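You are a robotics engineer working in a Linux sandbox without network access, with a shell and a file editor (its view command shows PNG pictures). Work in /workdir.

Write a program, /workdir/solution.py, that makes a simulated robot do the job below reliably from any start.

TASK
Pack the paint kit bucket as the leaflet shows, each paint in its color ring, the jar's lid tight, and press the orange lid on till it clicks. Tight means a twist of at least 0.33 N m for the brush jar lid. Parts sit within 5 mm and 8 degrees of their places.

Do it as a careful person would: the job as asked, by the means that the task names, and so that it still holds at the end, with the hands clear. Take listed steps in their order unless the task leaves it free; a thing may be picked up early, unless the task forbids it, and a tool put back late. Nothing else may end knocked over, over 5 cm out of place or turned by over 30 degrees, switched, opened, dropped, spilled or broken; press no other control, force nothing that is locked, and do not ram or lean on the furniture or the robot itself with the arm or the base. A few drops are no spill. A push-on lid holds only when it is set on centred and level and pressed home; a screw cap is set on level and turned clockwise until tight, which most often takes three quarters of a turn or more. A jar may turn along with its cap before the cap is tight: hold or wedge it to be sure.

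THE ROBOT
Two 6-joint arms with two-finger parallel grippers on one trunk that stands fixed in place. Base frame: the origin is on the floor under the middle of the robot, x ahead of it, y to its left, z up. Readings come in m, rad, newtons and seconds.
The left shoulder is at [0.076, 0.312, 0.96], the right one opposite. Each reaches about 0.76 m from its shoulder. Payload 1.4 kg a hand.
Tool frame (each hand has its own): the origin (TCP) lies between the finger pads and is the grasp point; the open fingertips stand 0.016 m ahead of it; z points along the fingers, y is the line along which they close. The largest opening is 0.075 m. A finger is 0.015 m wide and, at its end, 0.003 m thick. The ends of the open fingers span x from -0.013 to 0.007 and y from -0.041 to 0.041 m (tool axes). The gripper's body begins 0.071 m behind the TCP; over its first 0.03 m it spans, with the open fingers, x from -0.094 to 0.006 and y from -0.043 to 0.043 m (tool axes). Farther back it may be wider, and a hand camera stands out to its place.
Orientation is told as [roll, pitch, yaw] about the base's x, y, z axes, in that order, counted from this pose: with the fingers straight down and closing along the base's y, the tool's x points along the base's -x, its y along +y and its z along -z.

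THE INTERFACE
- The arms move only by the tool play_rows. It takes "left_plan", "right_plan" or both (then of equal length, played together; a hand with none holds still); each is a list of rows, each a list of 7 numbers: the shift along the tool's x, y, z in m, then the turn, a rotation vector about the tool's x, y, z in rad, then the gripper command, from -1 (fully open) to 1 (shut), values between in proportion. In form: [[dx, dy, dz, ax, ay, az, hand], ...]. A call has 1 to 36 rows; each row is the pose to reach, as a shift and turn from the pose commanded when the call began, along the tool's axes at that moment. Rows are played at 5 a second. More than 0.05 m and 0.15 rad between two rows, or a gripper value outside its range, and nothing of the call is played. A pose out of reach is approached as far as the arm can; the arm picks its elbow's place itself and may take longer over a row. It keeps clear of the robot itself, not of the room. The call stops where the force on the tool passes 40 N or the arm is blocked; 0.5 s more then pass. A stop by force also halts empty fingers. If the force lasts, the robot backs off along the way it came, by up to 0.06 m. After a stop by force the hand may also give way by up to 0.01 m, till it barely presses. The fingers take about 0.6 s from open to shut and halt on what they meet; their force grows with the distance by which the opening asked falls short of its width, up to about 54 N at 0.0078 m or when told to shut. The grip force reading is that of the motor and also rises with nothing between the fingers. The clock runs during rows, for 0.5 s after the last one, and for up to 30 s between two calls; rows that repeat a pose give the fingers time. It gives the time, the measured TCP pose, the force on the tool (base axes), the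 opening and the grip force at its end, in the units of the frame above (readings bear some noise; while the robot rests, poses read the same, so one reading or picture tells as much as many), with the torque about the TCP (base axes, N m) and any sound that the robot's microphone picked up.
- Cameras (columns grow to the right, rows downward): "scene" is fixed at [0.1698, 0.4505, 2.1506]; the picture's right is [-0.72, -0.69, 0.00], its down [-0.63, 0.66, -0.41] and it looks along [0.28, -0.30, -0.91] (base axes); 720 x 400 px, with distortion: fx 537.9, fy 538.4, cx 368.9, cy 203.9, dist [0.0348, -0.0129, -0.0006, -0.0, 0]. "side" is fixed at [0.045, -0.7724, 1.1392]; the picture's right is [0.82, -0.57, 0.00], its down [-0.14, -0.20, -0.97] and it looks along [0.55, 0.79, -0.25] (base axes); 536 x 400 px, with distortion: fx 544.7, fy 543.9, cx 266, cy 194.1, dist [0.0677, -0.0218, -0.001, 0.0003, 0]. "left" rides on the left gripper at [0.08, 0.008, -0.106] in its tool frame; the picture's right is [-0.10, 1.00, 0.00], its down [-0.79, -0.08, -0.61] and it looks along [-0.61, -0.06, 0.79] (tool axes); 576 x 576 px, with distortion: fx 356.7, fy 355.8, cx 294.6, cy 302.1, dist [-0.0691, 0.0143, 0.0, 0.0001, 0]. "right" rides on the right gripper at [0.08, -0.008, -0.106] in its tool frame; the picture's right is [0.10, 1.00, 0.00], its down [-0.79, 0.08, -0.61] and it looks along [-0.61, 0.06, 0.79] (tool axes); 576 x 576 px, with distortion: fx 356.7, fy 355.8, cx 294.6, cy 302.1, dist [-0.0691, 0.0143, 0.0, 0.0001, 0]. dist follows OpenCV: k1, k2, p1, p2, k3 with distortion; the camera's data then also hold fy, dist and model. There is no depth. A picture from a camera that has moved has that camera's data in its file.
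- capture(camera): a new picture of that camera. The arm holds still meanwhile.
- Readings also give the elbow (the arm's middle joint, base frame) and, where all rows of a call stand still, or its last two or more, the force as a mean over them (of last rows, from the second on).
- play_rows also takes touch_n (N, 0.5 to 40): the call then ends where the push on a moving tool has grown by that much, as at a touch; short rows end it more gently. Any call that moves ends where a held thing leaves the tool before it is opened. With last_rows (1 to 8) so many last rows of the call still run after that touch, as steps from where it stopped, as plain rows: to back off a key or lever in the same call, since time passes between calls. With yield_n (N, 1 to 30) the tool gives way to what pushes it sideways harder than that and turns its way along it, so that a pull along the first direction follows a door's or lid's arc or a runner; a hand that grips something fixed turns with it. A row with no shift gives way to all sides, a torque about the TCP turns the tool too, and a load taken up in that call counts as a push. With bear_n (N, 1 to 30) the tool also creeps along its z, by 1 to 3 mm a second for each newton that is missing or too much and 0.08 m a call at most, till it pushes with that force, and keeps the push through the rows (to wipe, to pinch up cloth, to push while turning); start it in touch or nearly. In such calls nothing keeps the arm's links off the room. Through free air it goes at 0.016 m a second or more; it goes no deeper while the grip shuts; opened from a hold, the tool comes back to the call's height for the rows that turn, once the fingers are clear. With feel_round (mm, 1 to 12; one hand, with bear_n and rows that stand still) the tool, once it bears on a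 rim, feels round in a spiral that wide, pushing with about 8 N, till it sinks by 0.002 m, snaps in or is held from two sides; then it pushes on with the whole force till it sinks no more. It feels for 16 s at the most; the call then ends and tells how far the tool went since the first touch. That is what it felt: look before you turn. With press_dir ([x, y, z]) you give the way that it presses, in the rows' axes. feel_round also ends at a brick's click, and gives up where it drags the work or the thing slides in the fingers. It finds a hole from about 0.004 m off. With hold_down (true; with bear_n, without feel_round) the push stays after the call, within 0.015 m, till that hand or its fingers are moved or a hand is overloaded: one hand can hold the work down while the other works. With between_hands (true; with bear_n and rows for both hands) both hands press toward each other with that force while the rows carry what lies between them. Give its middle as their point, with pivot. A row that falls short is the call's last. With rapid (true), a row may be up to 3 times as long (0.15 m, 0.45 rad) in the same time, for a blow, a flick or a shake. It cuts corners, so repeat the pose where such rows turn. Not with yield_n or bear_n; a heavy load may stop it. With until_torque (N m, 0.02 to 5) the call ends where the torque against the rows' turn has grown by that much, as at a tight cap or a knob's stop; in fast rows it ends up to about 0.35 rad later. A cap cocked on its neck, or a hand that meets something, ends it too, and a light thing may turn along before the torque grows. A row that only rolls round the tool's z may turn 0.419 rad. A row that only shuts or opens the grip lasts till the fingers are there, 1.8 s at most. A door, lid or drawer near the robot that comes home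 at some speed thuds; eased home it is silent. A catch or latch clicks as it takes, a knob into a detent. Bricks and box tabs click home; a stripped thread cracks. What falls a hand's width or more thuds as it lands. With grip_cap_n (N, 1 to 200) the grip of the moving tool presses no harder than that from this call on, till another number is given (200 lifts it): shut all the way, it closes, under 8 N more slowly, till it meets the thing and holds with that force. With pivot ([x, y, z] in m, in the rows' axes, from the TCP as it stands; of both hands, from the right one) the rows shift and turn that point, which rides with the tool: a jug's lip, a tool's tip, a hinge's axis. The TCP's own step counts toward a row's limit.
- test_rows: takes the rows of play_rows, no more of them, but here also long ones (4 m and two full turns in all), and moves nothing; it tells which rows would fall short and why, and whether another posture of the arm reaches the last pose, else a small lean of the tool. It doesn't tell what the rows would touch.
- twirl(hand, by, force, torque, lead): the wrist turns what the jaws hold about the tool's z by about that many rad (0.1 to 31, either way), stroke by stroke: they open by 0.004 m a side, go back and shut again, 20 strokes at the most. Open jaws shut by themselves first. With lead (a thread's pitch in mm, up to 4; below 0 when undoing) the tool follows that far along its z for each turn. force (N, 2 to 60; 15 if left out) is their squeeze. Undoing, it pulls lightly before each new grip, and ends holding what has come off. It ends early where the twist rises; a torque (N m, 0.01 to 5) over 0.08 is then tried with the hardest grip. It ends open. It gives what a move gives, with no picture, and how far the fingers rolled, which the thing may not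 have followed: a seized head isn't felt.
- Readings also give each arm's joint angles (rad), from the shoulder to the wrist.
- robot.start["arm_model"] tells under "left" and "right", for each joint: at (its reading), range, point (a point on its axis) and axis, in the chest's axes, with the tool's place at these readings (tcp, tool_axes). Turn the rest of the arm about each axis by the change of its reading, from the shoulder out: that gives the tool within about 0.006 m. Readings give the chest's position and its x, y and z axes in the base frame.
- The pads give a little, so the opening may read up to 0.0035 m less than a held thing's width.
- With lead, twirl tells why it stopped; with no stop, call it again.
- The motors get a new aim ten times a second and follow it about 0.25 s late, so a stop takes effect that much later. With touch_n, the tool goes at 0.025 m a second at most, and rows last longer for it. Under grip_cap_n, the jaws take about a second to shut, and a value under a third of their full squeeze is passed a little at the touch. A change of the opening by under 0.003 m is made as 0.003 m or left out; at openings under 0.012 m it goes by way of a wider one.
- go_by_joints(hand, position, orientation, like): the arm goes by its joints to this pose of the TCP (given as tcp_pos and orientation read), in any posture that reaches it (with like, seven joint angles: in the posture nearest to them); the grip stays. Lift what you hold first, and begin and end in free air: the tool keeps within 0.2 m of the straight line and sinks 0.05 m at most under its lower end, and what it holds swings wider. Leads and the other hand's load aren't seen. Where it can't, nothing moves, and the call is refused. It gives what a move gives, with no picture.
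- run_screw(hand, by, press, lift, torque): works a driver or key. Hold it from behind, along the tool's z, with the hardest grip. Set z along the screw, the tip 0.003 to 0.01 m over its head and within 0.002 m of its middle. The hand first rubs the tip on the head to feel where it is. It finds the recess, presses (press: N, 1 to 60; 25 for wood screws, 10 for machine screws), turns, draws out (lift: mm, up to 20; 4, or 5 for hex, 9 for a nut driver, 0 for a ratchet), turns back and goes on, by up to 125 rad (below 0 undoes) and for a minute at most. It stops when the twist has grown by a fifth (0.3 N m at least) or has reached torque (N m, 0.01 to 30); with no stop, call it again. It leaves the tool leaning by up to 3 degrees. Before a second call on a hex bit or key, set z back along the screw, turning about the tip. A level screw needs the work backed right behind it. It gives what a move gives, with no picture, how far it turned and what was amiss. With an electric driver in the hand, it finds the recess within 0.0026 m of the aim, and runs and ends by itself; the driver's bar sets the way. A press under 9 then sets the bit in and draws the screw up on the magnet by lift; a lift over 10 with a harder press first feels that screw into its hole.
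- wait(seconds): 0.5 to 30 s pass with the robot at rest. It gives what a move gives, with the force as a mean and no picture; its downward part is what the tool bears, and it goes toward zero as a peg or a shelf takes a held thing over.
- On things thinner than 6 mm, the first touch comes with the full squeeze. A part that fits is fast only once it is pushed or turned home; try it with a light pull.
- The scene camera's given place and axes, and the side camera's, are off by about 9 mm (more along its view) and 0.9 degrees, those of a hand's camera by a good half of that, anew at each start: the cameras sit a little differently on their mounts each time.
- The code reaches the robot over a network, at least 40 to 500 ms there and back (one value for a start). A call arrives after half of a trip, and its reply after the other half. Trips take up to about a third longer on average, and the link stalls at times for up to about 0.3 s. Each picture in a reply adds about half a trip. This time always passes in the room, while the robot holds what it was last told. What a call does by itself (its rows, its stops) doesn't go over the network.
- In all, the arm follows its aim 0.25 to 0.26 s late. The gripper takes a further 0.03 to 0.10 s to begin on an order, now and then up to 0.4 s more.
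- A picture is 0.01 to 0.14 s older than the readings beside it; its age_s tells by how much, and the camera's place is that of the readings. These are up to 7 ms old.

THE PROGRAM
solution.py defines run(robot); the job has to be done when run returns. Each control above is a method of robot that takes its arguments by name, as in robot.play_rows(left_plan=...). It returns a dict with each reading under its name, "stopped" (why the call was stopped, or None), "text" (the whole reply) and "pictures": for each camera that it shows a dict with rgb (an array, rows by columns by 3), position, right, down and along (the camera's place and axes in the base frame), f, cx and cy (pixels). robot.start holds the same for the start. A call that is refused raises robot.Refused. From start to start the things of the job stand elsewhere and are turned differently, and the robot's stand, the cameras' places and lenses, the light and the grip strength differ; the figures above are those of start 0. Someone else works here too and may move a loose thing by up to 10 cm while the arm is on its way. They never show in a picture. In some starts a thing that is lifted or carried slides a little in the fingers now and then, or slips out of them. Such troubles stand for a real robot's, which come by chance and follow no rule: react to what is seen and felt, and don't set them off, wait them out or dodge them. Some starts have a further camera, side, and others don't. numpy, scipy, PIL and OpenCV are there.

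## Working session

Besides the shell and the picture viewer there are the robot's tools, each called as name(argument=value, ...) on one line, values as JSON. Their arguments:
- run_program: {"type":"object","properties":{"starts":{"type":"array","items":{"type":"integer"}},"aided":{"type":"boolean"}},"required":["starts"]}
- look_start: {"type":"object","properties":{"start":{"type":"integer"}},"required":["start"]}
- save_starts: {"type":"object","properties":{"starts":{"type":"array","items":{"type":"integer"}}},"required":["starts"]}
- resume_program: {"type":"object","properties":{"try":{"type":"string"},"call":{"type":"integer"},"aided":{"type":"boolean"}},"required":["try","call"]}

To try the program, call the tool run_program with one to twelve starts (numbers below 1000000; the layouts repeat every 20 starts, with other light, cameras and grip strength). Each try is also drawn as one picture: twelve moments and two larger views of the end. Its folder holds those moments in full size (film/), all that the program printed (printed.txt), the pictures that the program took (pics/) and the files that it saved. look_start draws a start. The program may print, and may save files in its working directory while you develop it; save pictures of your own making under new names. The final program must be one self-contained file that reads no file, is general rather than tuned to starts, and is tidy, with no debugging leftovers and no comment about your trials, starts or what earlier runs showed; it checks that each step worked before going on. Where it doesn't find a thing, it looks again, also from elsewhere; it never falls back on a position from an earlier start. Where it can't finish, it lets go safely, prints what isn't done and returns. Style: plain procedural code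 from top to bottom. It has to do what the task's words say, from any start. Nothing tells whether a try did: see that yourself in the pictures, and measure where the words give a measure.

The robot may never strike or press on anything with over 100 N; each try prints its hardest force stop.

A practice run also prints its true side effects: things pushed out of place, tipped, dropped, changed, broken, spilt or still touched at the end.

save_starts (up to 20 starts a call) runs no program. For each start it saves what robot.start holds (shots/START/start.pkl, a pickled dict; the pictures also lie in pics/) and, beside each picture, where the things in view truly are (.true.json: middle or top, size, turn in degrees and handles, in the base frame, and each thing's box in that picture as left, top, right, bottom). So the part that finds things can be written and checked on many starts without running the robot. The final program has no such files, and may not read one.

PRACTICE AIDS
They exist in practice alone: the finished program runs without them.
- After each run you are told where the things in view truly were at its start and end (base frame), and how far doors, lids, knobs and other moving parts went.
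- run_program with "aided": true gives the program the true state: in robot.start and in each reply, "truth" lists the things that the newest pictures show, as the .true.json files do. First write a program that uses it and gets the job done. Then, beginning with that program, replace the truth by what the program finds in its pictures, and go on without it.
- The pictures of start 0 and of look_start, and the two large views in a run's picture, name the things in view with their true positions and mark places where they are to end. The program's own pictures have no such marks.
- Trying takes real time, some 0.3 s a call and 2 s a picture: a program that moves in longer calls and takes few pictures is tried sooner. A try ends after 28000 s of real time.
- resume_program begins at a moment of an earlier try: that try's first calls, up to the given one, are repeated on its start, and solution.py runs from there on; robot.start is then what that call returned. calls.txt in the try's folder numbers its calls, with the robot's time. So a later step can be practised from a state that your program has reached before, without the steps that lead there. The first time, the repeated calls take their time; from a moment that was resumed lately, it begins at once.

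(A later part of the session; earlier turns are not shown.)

```bash
cd /workdir; ls; wc -l src/*.py
```

```text
__pycache__
bench.py
build.py
dbg
dev.py
devlib.py
lg
lib.py
m.py
off.py
pe
pics
pk.py
r
runs
shots
sm
solution.py
src
start0
sub.py
tmp
tr.py
var
z.py
   89 src/a_geom.py
  179 src/b_shapes.py
  197 src/c_state.py
  354 src/d_sight.py
  209 src/e_move.py
  138 src/f_plan.py
  204 src/g_find.py
  270 src/h_carry.py
  181 src/i_lids.py
  102 src/j_job.py
  126 src/z_dev.py
 2049 total
```

```bash
cd /workdir; cat src/a_geom.py src/b_shapes.py src/c_state.py
```

```text
"""Packs the paint kit bucket in the order of its leaflet.

Every thing is a small model of prisms. Each picture is matched to the models' edges, and one Kalman filter
keeps the poses of the things together with the errors of the arms and cameras. The world frame is the base
frame lowered or raised so that the mat lies at z = 0.
"""
from types import SimpleNamespace as Record

import cv2
import numpy as np
from scipy.spatial import KDTree
from scipy.spatial.transform import Rotation

MM = 0.001
DEG = np.pi / 180
X, Y, Z = np.eye(3)
HANDS = ("left", "right")


# ---------------------------------------------------------------- frames

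def frame(p=(0, 0, 0), R=np.eye(3)):
    p, R = np.asarray(p, float), np.asarray(R)
    T = np.zeros(np.broadcast_shapes(p.shape[:-1], R.shape[:-2]) + (4, 4))
    T[..., :3, :3], T[..., :3, 3], T[..., 3, 3] = R, p, 1
    return T


def turn(v):
    """Rotation matrices of rotation vectors."""
    v = np.array(v, float)
    return Rotation.from_rotvec(v.reshape(-1, 3)).as_matrix().reshape(v.shape + (3,))


def spin(axis, angle):
    return frame(R=turn(np.multiply.outer(angle, axis)))


def rotvec(R):
    return Rotation.from_matrix(R[..., :3, :3].reshape(-1, 3, 3)).as_rotvec().reshape(R.shape[:-2] + (3,))


def inv(T):
    return np.linalg.inv(T)


def apply(T, P):
    if T.ndim == 2:
        return np.asarray(P) @ T[:3, :3].T + T[:3, 3]
    return np.asarray(P) @ np.swapaxes(T[..., :3, :3], -1, -2) + T[..., None, :3, 3]


def nudged(T, d):
    """T shifted by d[:3] and turned about its own origin by d[3:], both in the outer axes."""
    return frame(T[..., :3, 3] + d[..., :3], turn(d[..., 3:]) @ T[..., :3, :3])


def gap(A, B):
    """The nudge that takes A to B."""
    return np.concatenate([B[..., :3, 3] - A[..., :3, 3], rotvec(B @ inv(A))], -1)


def raised(T, dz):
    return frame(np.multiply.outer(dz, Z)) @ T


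def norm(v):
    return np.linalg.norm(v, axis=-1)


def unit(v):
    return v / np.maximum(norm(v), 1e-12)[..., None]


def wrap(a, period=2 * np.pi):
    return (a + period / 2) % period - period / 2


def yaw_of(T):
    return np.arctan2(T[1, 0] - T[0, 1], T[0, 0] + T[1, 1])


def tilt_of(T):
    return np.arccos(np.clip(T[2, 2], -1, 1))


def between(a, b, n):
    """n even steps from a to b, without a."""
    return a + np.multiply.outer(np.arange(1, n + 1) / n, np.subtract(b, a))
# ---------------------------------------------------------------- the parts of the kit (sizes in mm)

GREY, WHITE, BLACK = (125, 125, 125), (190, 189, 187), (45, 45, 48)
WOOD, SLATE, ORANGE, TEAL = (175, 145, 105), (80, 88, 97), (200, 100, 52), (62, 139, 149)
PAINTS = dict(yellow=(180, 155, 52), orange=(195, 104, 45), red=(175, 56, 53),
              purple=(98, 66, 135), blue=(57, 92, 168), green=(62, 114, 69))
HOLES = dict(jar=(-36, -68, 22.3), varnish=(38, -68, 19.3),
             yellow=(-39, -23, 16.3), orange=(-39, 23, 16.3), red=(-39, 69, 16.3),
             purple=(39, -23, 16.3), blue=(39, 23, 16.3), green=(39, 69, 16.3))
LYING = frame((0, 0, 8 * MM), turn(-X * np.pi / 2))


def solid(colour, hx, hy, r, z0, z1, x=0, y=0, holes=(), T=np.eye(4), edges="tbs"):
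    """An upright prism over a rounded rectangle. edges names its visible outlines: top, bottom, sides."""
    hx, hy, r, z0, z1, x, y = np.array([hx, hy, r, z0, z1, x, y]) * MM
    a = np.linspace(0, 2 * np.pi, 24, endpoint=False)
    n = np.c_[np.cos(a), np.sin(a), 0 * a]
    d = np.abs(n[:, 0]) * (hx - r) + np.abs(n[:, 1]) * (hy - r) + r + n[:, 0] * x + n[:, 1] * y
    return Record(colour=np.array(colour, float), half=np.array([hx, hy]), r=r, z0=z0, z1=z1, mid=np.array([x, y]),
                  holes=holes, edges=edges, T=T, normals=np.r_[n, [Z, -Z]], offsets=np.r_[d, z1, -z0])


def disc(colour, r, z0, z1, x=0, y=0, **more):
    return solid(colour, r, r, r, z0, z1, x, y, **more)


def kit_shapes():
    """The solids of each thing, about the middle of its foot, with y along its length."""
    def bore(name, edges):
        x, y, r = HOLES[name]
        return disc((95, 75, 55), r, 4, 200, x, y, edges=edges)

    def well(edges):
        return solid(WHITE, 70, 100.5, 22, 4, 200, edges=edges)

    def mouth(edges):
        return disc((52, 64, 72), 17.6, 3, 200, edges=edges)

    shade = np.multiply(SLATE, 0.7)
    shapes = dict(
        mat=[solid(GREY, 191, 440.4, 0, -3, 0, edges="t")],
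        lid=[solid(ORANGE, 84, 114, 35.5, 0, 14.6), solid(ORANGE, 7, 44.7, 3, 14.6, 39)],
        caddy=[solid(WOOD, 66, 96, 20.5, 0, 28.5, holes=[bore(n, "" if n in PAINTS else "t") for n in HOLES]),
               solid(WOOD, 5.1, 40, 3.2, 28.5, 84),
               *[disc(c, 21.5, 28.5, 28.9, *HOLES[n][:2], holes=[bore(n, "t")], edges="t") for n, c in PAINTS.items()]],
        tray=[solid(SLATE, 74.5, 104.5, 27, 0, 12,
                    holes=[*[solid(shade, 15.6, 77.6, 0, 3, 200, x, edges="t") for x in (-46, 46)],
                           *[disc(shade, 17.7, 3, 200, 0, y, edges="t") for y in (-66, 66)]]),
              solid(SLATE, 4.4, 27.8, 1, 12, 34)],
        bucket=[solid(WHITE, 79.2, 109.7, 31, 92, 135.5, edges="ts",
                      holes=[solid(WHITE, 76.6, 107.1, 28.5, 98.5, 200, edges="t"), well("")]),
                solid(WHITE, 72, 102.5, 24, 0, 98.5, holes=[well("tb")], edges="bs")],
        cap=[disc(TEAL, 22.5, 0, 15, edges="bs"), disc(TEAL, 22, 15, 16, edges="t")])
    for k in "12":
        shapes["brush " + k] = [disc(WOOD, 7.9, -75.3, 25.5, T=LYING), solid(BLACK, 13, 8, 1, 25.5, 63, T=LYING, edges="bs"),
                                solid(BLACK, 13, 1.2, 1, 63, 75, T=LYING, edges="t")]
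    for k in "12":
        shapes["dauber " + k] = [disc((180, 164, 85), 16, 0, 12), disc(WOOD, 7, 12, 30)]
    for name, c in reversed(PAINTS.items()):
        shapes[name] = [disc(np.multiply(c, 0.7), 15, 0, 14.4, edges="bs"), disc(WHITE, 15, 14.4, 39.4),
                        disc(c, 15, 39.4, 56, edges="s"), disc(c, 13, 56, 82, edges="ts")]
    shapes["varnish"] = [disc(WHITE, 18, 0, 12, edges="bs"), disc(BLACK, 18, 12, 15.2, edges="tb"),
                         disc(WHITE, 18, 15.2, 39, edges="s"), disc(BLACK, 18, 39, 43.3, edges="tb"),
                         disc(WHITE, 18, 43.3, 59, edges="s"), disc(WHITE, 16, 59, 61.5, edges=""), disc(BLACK, 16, 61.5, 82)]
    shapes["jar"] = [disc((88, 106, 116), 21, 0, 62, holes=[mouth("")], edges="bs"),
                     disc((135, 165, 190), 19.4, 62, 76, holes=[mouth("t")], edges="ts")]
    return shapes


def outline(s, step):
    """Points round a solid's cross-section, with their outward normals."""
    core = s.half - s.r
    P, N = [], []
    for k, corner in enumerate([(1, 1), (-1, 1), (-1, -1), (1, -1)]):
        if s.r > 2 * MM:
            m = max(1, round(s.r * np.pi / 2 / step))
            a = (k + (np.arange(m) + 0.5) / m) * np.pi / 2
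            N.append(np.c_[np.cos(a), np.sin(a)])
            P.append(corner * core + s.r * N[-1])
        m = int(2 * core[k % 2] / step)
        n = np.array([np.cos((k + 1) * np.pi / 2), np.sin((k + 1) * np.pi / 2)])
        t = ((np.arange(m) + 0.5) / max(m, 1) * 2 - 1) * core[k % 2]
        N.append(np.tile(n, (m, 1)))
        P.append(n * s.half + t[:, None] * [-n[1], n[0]])
    return np.concatenate(P) + s.mid, np.concatenate(N)


def skin_of(shape):
    """Points spread over a thing's sides."""
    P = []
    for s in shape:
        ring = outline(s, min(12 * MM, s.half.min()))[0] if s.z1 - s.z0 > MM else np.zeros((0, 2))
        for z in np.linspace(s.z0, s.z1, 2 + int((s.z1 - s.z0) / 0.03)):
            P.append(apply(s.T, np.c_[ring, np.full(len(ring), z)]))
    return np.concatenate(P)


def outside(s, x, y, z):
    """How far points lie outside a solid; negative inside."""
    u, v = np.abs(x - s.mid[0]) - (s.half[0] - s.r), np.abs(y - s.mid[1]) - (s.half[1] - s.r)
    side = np.sqrt(np.maximum(u, 0) ** 2 + np.maximum(v, 0) ** 2) + np.minimum(np.maximum(u, v), 0) - s.r
    ends = np.maximum(s.z0 - z, z - s.z1)
    d = np.sqrt(np.maximum(side, 0) ** 2 + np.maximum(ends, 0) ** 2) + np.minimum(np.maximum(side, ends), 0)
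    for hole in s.holes:
        d = np.maximum(d, -outside(hole, x, y, z))
    return d


def room(things, P, far=0.04):
    """How far points P (..., 3) lie from the nearest of these things, up to far."""
    points = np.ascontiguousarray(P.reshape(-1, 3).T)
    d = np.full(points.shape[1], far)
    for t in things:
        skin = apply(t.T, t.skin)
        low, high = skin.min(0) - far, skin.max(0) + far
        k = np.flatnonzero((points[1] > low[1]) & (points[1] < high[1]) & (points[2] < high[2]))
        k = k[(points[0, k] > low[0]) & (points[0, k] < high[0])]
        for s in t.shape if len(k) else ():
            T = inv(t.T @ s.T)
            d[k] = np.minimum(d[k], outside(s, *(T[:3, :3] @ points[:, k] + T[:3, 3:])))
    return d.reshape(P.shape[:-1])


def span(s, eye, D):
    """Where rays enter and leave a solid, and the normals that face them there."""
    slope = D @ s.normals.T
    t = (s.offsets - s.normals @ eye) / np.where(np.abs(slope) < 1e-9, 1e-9, slope)
    near, far = np.where(slope < 0, t, -9.0), np.where(slope < 0, 9.0, t)
    return near.max(1), far.min(1), s.normals[near.argmax(1)], -s.normals[far.argmin(1)]


def cast(things, eye, D):
    """Distance, expected colour and owner of what unit rays D from the eye meet first."""
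    depth, owner = np.full(len(D), 9.0), np.full(len(D), -1)
    colour = np.tile([110.0, 135.0, 118.0] if any(t.name == "mat" for t in things) else np.array(GREY, float), (len(D), 1))
    for index, thing in enumerate(things):
        for s in thing.shape:
            T = thing.T @ s.T
            origin, along = apply(inv(T), eye), D @ T[:3, :3]
            mid, size = np.r_[s.mid, (s.z0 + s.z1) / 2] - origin, norm(np.r_[s.half, (s.z1 - s.z0) / 2])
            k = np.flatnonzero((mid @ mid - (along @ mid) ** 2 < size ** 2) & (along @ mid > -size))
            if not len(k):
                continue
            t0, t1, n, _ = span(s, origin, along[k])
            c = np.tile(s.colour, (len(k), 1))
            for hole in s.holes:
                h0, h1, _, wall = span(hole, origin, along[k])
                m = (h0 <= t0 + 1e-6) & (h1 > t0)
                t0[m], n[m], c[m] = h1[m], wall[m], hole.colour
            m = (t0 < t1) & (t0 > 0) & (t0 < depth[k])
            light = 0.72 + 0.28 * (n[m] @ T[2, :3])
            depth[k[m]], colour[k[m]], owner[k[m]] = t0[m], c[m] * light[:, None], index
    return depth, colour, owner


def edges_of(thing, eye, step):
    """Points and tangents, in the thing's own frame, of the edges that may show from the eye."""
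    P, D = [], []
    for s in thing.shape:
        e = apply(inv(thing.T @ s.T), eye)[:2]
        points, tangents = [np.zeros((0, 3))], [np.zeros((0, 3))]
        for part in (s, *s.holes):
            p, n = outline(part, step)
            for letter, z in (("t", min(part.z1, s.z1)), ("b", part.z0)):
                if letter in part.edges:
                    points.append(np.c_[p, np.full(len(p), z)])
                    tangents.append(np.c_[-n[:, 1], n[:, 0], np.zeros(len(p))])
            corners = np.array([(1, 1), (-1, 1), (-1, -1), (1, -1)]) * (part.half - part.r) + part.mid
            v, ahead = corners - e, np.arctan2(*(part.mid - e)[::-1])
            for side in (1, -1) if "s" in part.edges and norm(v).min() > part.r * 1.05 else ():
                a = wrap(np.arctan2(v[:, 1], v[:, 0]) - ahead) + side * np.arcsin(part.r / norm(v))
                i = np.argmax(side * a)
                q = corners[i] + side * part.r * np.array([-np.sin(a[i] + ahead), np.cos(a[i] + ahead)])
                m = max(1, int((part.z1 - part.z0) / step))
                points.append(np.c_[np.tile(q, (m, 1)), part.z0 + (np.arange(m) + 0.5) / m * (part.z1 - part.z0)])
                tangents.append(np.tile(Z, (m, 1)))
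        P.append(apply(s.T, np.concatenate(points)))
        D.append(np.concatenate(tangents) @ s.T[:3, :3].T)
    return np.concatenate(P), np.concatenate(D)
# ---------------------------------------------------------------- the arms' model

JOINTS = [0, 1, 3, 4, 5, 6]
DOWN = frame(R=np.diag([-1.0, 1.0, -1.0]))
PLAY = np.array([7, 23, 15, 13, 12, 11]) * 1e-3
STIFFNESS = np.array([80, 80, 80, 10, 10, 10])


def new_arm(start, hand):
    model, chest = start["arm_model"][hand], np.array(start["chest position"])
    arm = Record(name=hand, zero=np.array(model["at"])[JOINTS], limits=np.array(model["range"])[JOINTS],
                 points=np.array(model["point"])[JOINTS] + chest, axes=unit(np.array(model["axis"])[JOINTS]),
                 tool=frame(model["tcp"] + chest, turn(rotvec(np.transpose(model["tool_axes"])))))
    arm.limits[2, 0] = 0.35
    arm.skews = np.cross(np.eye(3), arm.axes[:, None])
    arm.q, arm.aim = arm.zero.copy(), arm.zero.copy()
    arm.way, arm.side, arm.strain = np.zeros((3, 6))
    arm.opening, arm.grip, arm.holds, arm.mount_support = start[hand + "_opening"], -1.0, None, 0.0
    arm.watches = False
    picture = start["pictures"][hand]
    arm.given_mount = arm.mount = inv(tool_reading(start, hand)) @ camera_frame(picture)
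    return arm


def tool_reading(reply, hand):
    return frame(reply[hand + "_tcp_pos"], Rotation.from_euler("xyz", reply[hand + "_orientation"]).as_matrix()) @ DOWN


def chain(arm, q):
    """The tool's pose, and each joint's point and axis, for joint angles q (..., 6)."""
    R, t = np.tile(np.eye(3), q.shape[:-1] + (1, 1)), np.zeros(q.shape[:-1] + (3,))
    points, axes = [], []
    for j, K in enumerate(arm.skews):
        points.append(R @ arm.points[j] + t)
        axes.append(R @ arm.axes[j])
        a = (q[..., j] - arm.zero[j])[..., None, None]
        R = R @ (np.eye(3) + np.sin(a) * K + (1 - np.cos(a)) * K @ K)
        t = points[-1] - R @ arm.points[j]
    return frame(t, R) @ arm.tool, np.stack(points, -2), np.stack(axes, -2)


def solve(arm, goal, near=None):
    """Joint angles for tool poses as the motors read them, and their least distance from a joint's limit."""
    goal = goal.reshape(-1, 4, 4)
    if near is None:
        bearing = np.arctan2(*(goal[:, :2, 3] - arm.points[0, :2]).T[::-1])
        q = np.tile([0, 0.7, 1.0, 1.0, np.pi / 2, 0], (len(goal), 1))
        q[:, [0, 5]] = np.c_[bearing, wrap(bearing - np.arctan2(-goal[:, 0, 1], goal[:, 1, 1]))] * arm.axes[0, 2]
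    else:
        q = near + np.zeros((len(goal), 6))
    for _ in range(16):
        T, points, axes = chain(arm, q)
        miss = gap(T, goal) * [1, 1, 1, 0.2, 0.2, 0.2]
        if np.abs(miss).max() < 1e-6:
            break
        J = np.concatenate([np.cross(axes, T[:, None, :3, 3] - points), 0.2 * axes], -1)
        step = (J @ np.linalg.solve(np.swapaxes(J, 1, 2) @ J + 2e-5 * np.eye(6), miss[..., None]))[..., 0]
        q = q + step / np.maximum(1, np.abs(step).max(1) / 0.4)[:, None]
        q[:, 2] = np.maximum(q[:, 2], 0.2)
    margin = np.minimum(q - arm.limits[:, 0], arm.limits[:, 1] - q).min(1)
    return q, np.where(norm(miss) < MM, margin, -1)


def bends(arm, q, way):
    """What each joint's true angle depends on: a constant, the weight that it bears and the way it last turned."""
    T, points, axes = chain(arm, q)
    masses = [(points[..., 1, :] + points[..., 2, :]) / 2, (points[..., 2, :] + points[..., 3, :]) / 2,
              points[..., 4, :], points[..., 5, :], T[..., :3, :] @ [-0.04, 0, -0.09, 1]]
    torque = 0
    for k, (p, weight) in enumerate(zip(masses, (14, 10, 4.5, 3.5, 6.5))):
        torque = torque + (np.cross(p[..., None, :] - points, -weight * Z) * axes).sum(-1) * (np.arange(6) <= k + 1)
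    return np.stack([np.ones_like(q), torque, way + 0 * q], -2)


# ---------------------------------------------------------------- what is known, and how well

ON_MAT = np.array([1, 1, 0.04, 0.15, 0.15, 12])
IN_HAND = np.array([1.5, 0.3, 1.5, 8, 25, 8])
IN_SEAT = np.array([1.2, 1.2, 0.4, 12, 12, 24])
SHAKE = np.array([1, 1, 1, 4, 4, 4]) * 1e-3


def add_slot(w, spread, mean=0.0):
    """Appends unknowns to the filter and returns their indices."""
    slot = len(w.x) + np.arange(len(spread))
    w.x = np.r_[w.x, mean + np.zeros(len(spread))]
    w.P = np.pad(w.P, (0, len(spread)))
    w.P[slot, slot] = np.square(spread)
    return slot


def new_world(robot):
    start = robot.start
    w = Record(robot=robot, x=np.zeros(0), P=np.zeros((0, 0)), level=0.75, arms={}, cameras={}, things={},
               random=np.random.default_rng(0), reply=start, clicks=0)
    w.base = add_slot(w, [0, 0, 0.04, 0.002, 0.002, 0])
    for hand in HANDS:
        arm = w.arms[hand] = new_arm(start, hand)
        arm.joint_slot = add_slot(w, np.array([[10, 15, 15, 35, 35, 35], [0, 2, 3, 10, 8, 8], [1.5, 1, 1, 2, 2, 2]]).ravel() * 1e-3,
                                  np.r_[np.zeros(12), -3, -0.7, -0.7, -2, -2.5, -2.5] * 1e-3)
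        arm.slots = [add_slot(w, [0.003] * 3 + [0.006] * 3) for _ in range(2)] + [add_slot(w, SHAKE)]
    for name, picture in start["pictures"].items():
        if name not in HANDS:
            w.cameras[name] = Record(local=camera_frame(picture), slot=add_slot(w, [0.012] * 3 + [0.016] * 3))
    for name, shape in kit_shapes().items():
        skin = skin_of(shape)
        w.things[name] = Record(name=name, shape=shape, skin=skin, low=skin.min(0), high=skin.max(0), parent=None,
                                local=np.eye(4), T=np.eye(4), slot=add_slot(w, np.zeros(6)), known=False, doubted=False)
    refresh(w, w.x)
    return w


def follow(node, local, slot, x):
    """A frame that rides on another: its pose, and how its twist depends on the unknowns."""
    T, G = node[0] @ nudged(local, x[slot]), node[1].copy()
    R = node[0][:3, :3]
    G[:3, slot[:3]] += R
    G[3:, slot[3:]] += R
    G[:3, slot[3:]] += np.cross(T[:3, 3], R.T).T
    return T, G


def node_of(w, name, x):
    """Pose and twist dependence of the world (None), the base, a hand, a fixed camera or a thing."""
    if name is None:
        return np.eye(4), np.zeros((6, len(x)))
    if name == "base":
        return follow(node_of(w, None, x), frame(-w.level * Z), w.base, x)
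    if name in w.cameras:
        return follow(node_of(w, "base", x), w.cameras[name].local, w.cameras[name].slot, x)
    if name in w.things:
        thing = w.things[name]
        return follow(node_of(w, thing.parent, x), thing.local, thing.slot, x)
    arm, base = w.arms[name], node_of(w, "base", x)
    factors = bends(arm, arm.q, arm.way)
    T, points, axes = chain(arm, arm.q + (factors * x[arm.joint_slot].reshape(3, 6)).sum(0))
    node = follow(base, T, arm.slots[0], x)
    node[1][:, arm.joint_slot] += np.tile(np.c_[np.cross(apply(base[0], points), axes), axes].T, 3) * factors.ravel()
    for slot in arm.slots[1:]:
        node = follow(node, np.eye(4), slot, x)
    return node


def refresh(w, x):
    """Brings the poses of the hands and things in line with the unknowns x."""
    for name, item in (*w.arms.items(), *w.things.items()):
        item.T, item.G = node_of(w, name, x)


def true_tool(w, arm, q):
    """Where the tool truly is at the readings q (..., 6)."""
    q = q + (bends(arm, q, arm.way) * w.x[arm.joint_slot].reshape(3, 6)).sum(-2)
    inner = nudged(np.eye(4), w.x[arm.slots[1]]) @ nudged(np.eye(4), w.x[arm.slots[2]])
    return node_of(w, "base", w.x)[0] @ nudged(chain(arm, q)[0], w.x[arm.slots[0]]) @ inner


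def reach(w, arm, T, near=None):
    """The readings at which the tool truly is at the poses T, and their margin to the joints' limits."""
    inner = nudged(np.eye(4), w.x[arm.slots[1]]) @ nudged(np.eye(4), w.x[arm.slots[2]])
    q, margin = solve(arm, nudged(inv(node_of(w, "base", w.x)[0]) @ T @ inv(inner), -w.x[arm.slots[0]]), near)
    error, reading = w.x[arm.joint_slot].reshape(3, 6), q
    for _ in range(2):
        reading = q - (bends(arm, reading, arm.way) * error).sum(-2)
    return reading, np.minimum(margin, np.minimum(reading - arm.limits[:, 0], arm.limits[:, 1] - reading).min(1))


def loosen(w, slot, spread):
    w.P[slot, slot] += np.square(spread)


def put(w, name, parent, T, spread):
    """Takes a thing to be at T, give or take spread (mm, mrad; in the parent's axes), riding on the parent."""
    thing = w.things[name]
    thing.parent, thing.local = parent, inv(node_of(w, parent, w.x)[0]) @ T
    thing.known, thing.doubted = True, False
    w.x[thing.slot], w.P[thing.slot, :], w.P[:, thing.slot] = 0, 0, 0
    loosen(w, thing.slot, np.multiply(spread, 1e-3))
    refresh(w, w.x)


def touches(w, name, parent, height):
    """Takes in that a thing's foot is at this height in the frame of the parent, as felt."""
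    T, G = node_of(w, parent, w.x)
    foot, twist = w.things[name].T[:3, 3], w.things[name].G - G
    J = np.r_[Z, np.cross(foot, Z)] @ twist
    gain = w.P @ J / (J @ w.P @ J + MM ** 2)
    w.x, w.P = w.x + gain * (height - apply(inv(T), foot)[2]), w.P - np.outer(gain, J @ w.P)
    refresh(w, w.x)


def known(w, but=()):
    return [t for t in w.things.values() if t.known and t.name not in but]


def family(w, name):
    """A thing and all that rides on it."""
    return [name] + [n for t in w.things.values() if t.parent == name for n in family(w, t.name)]
```

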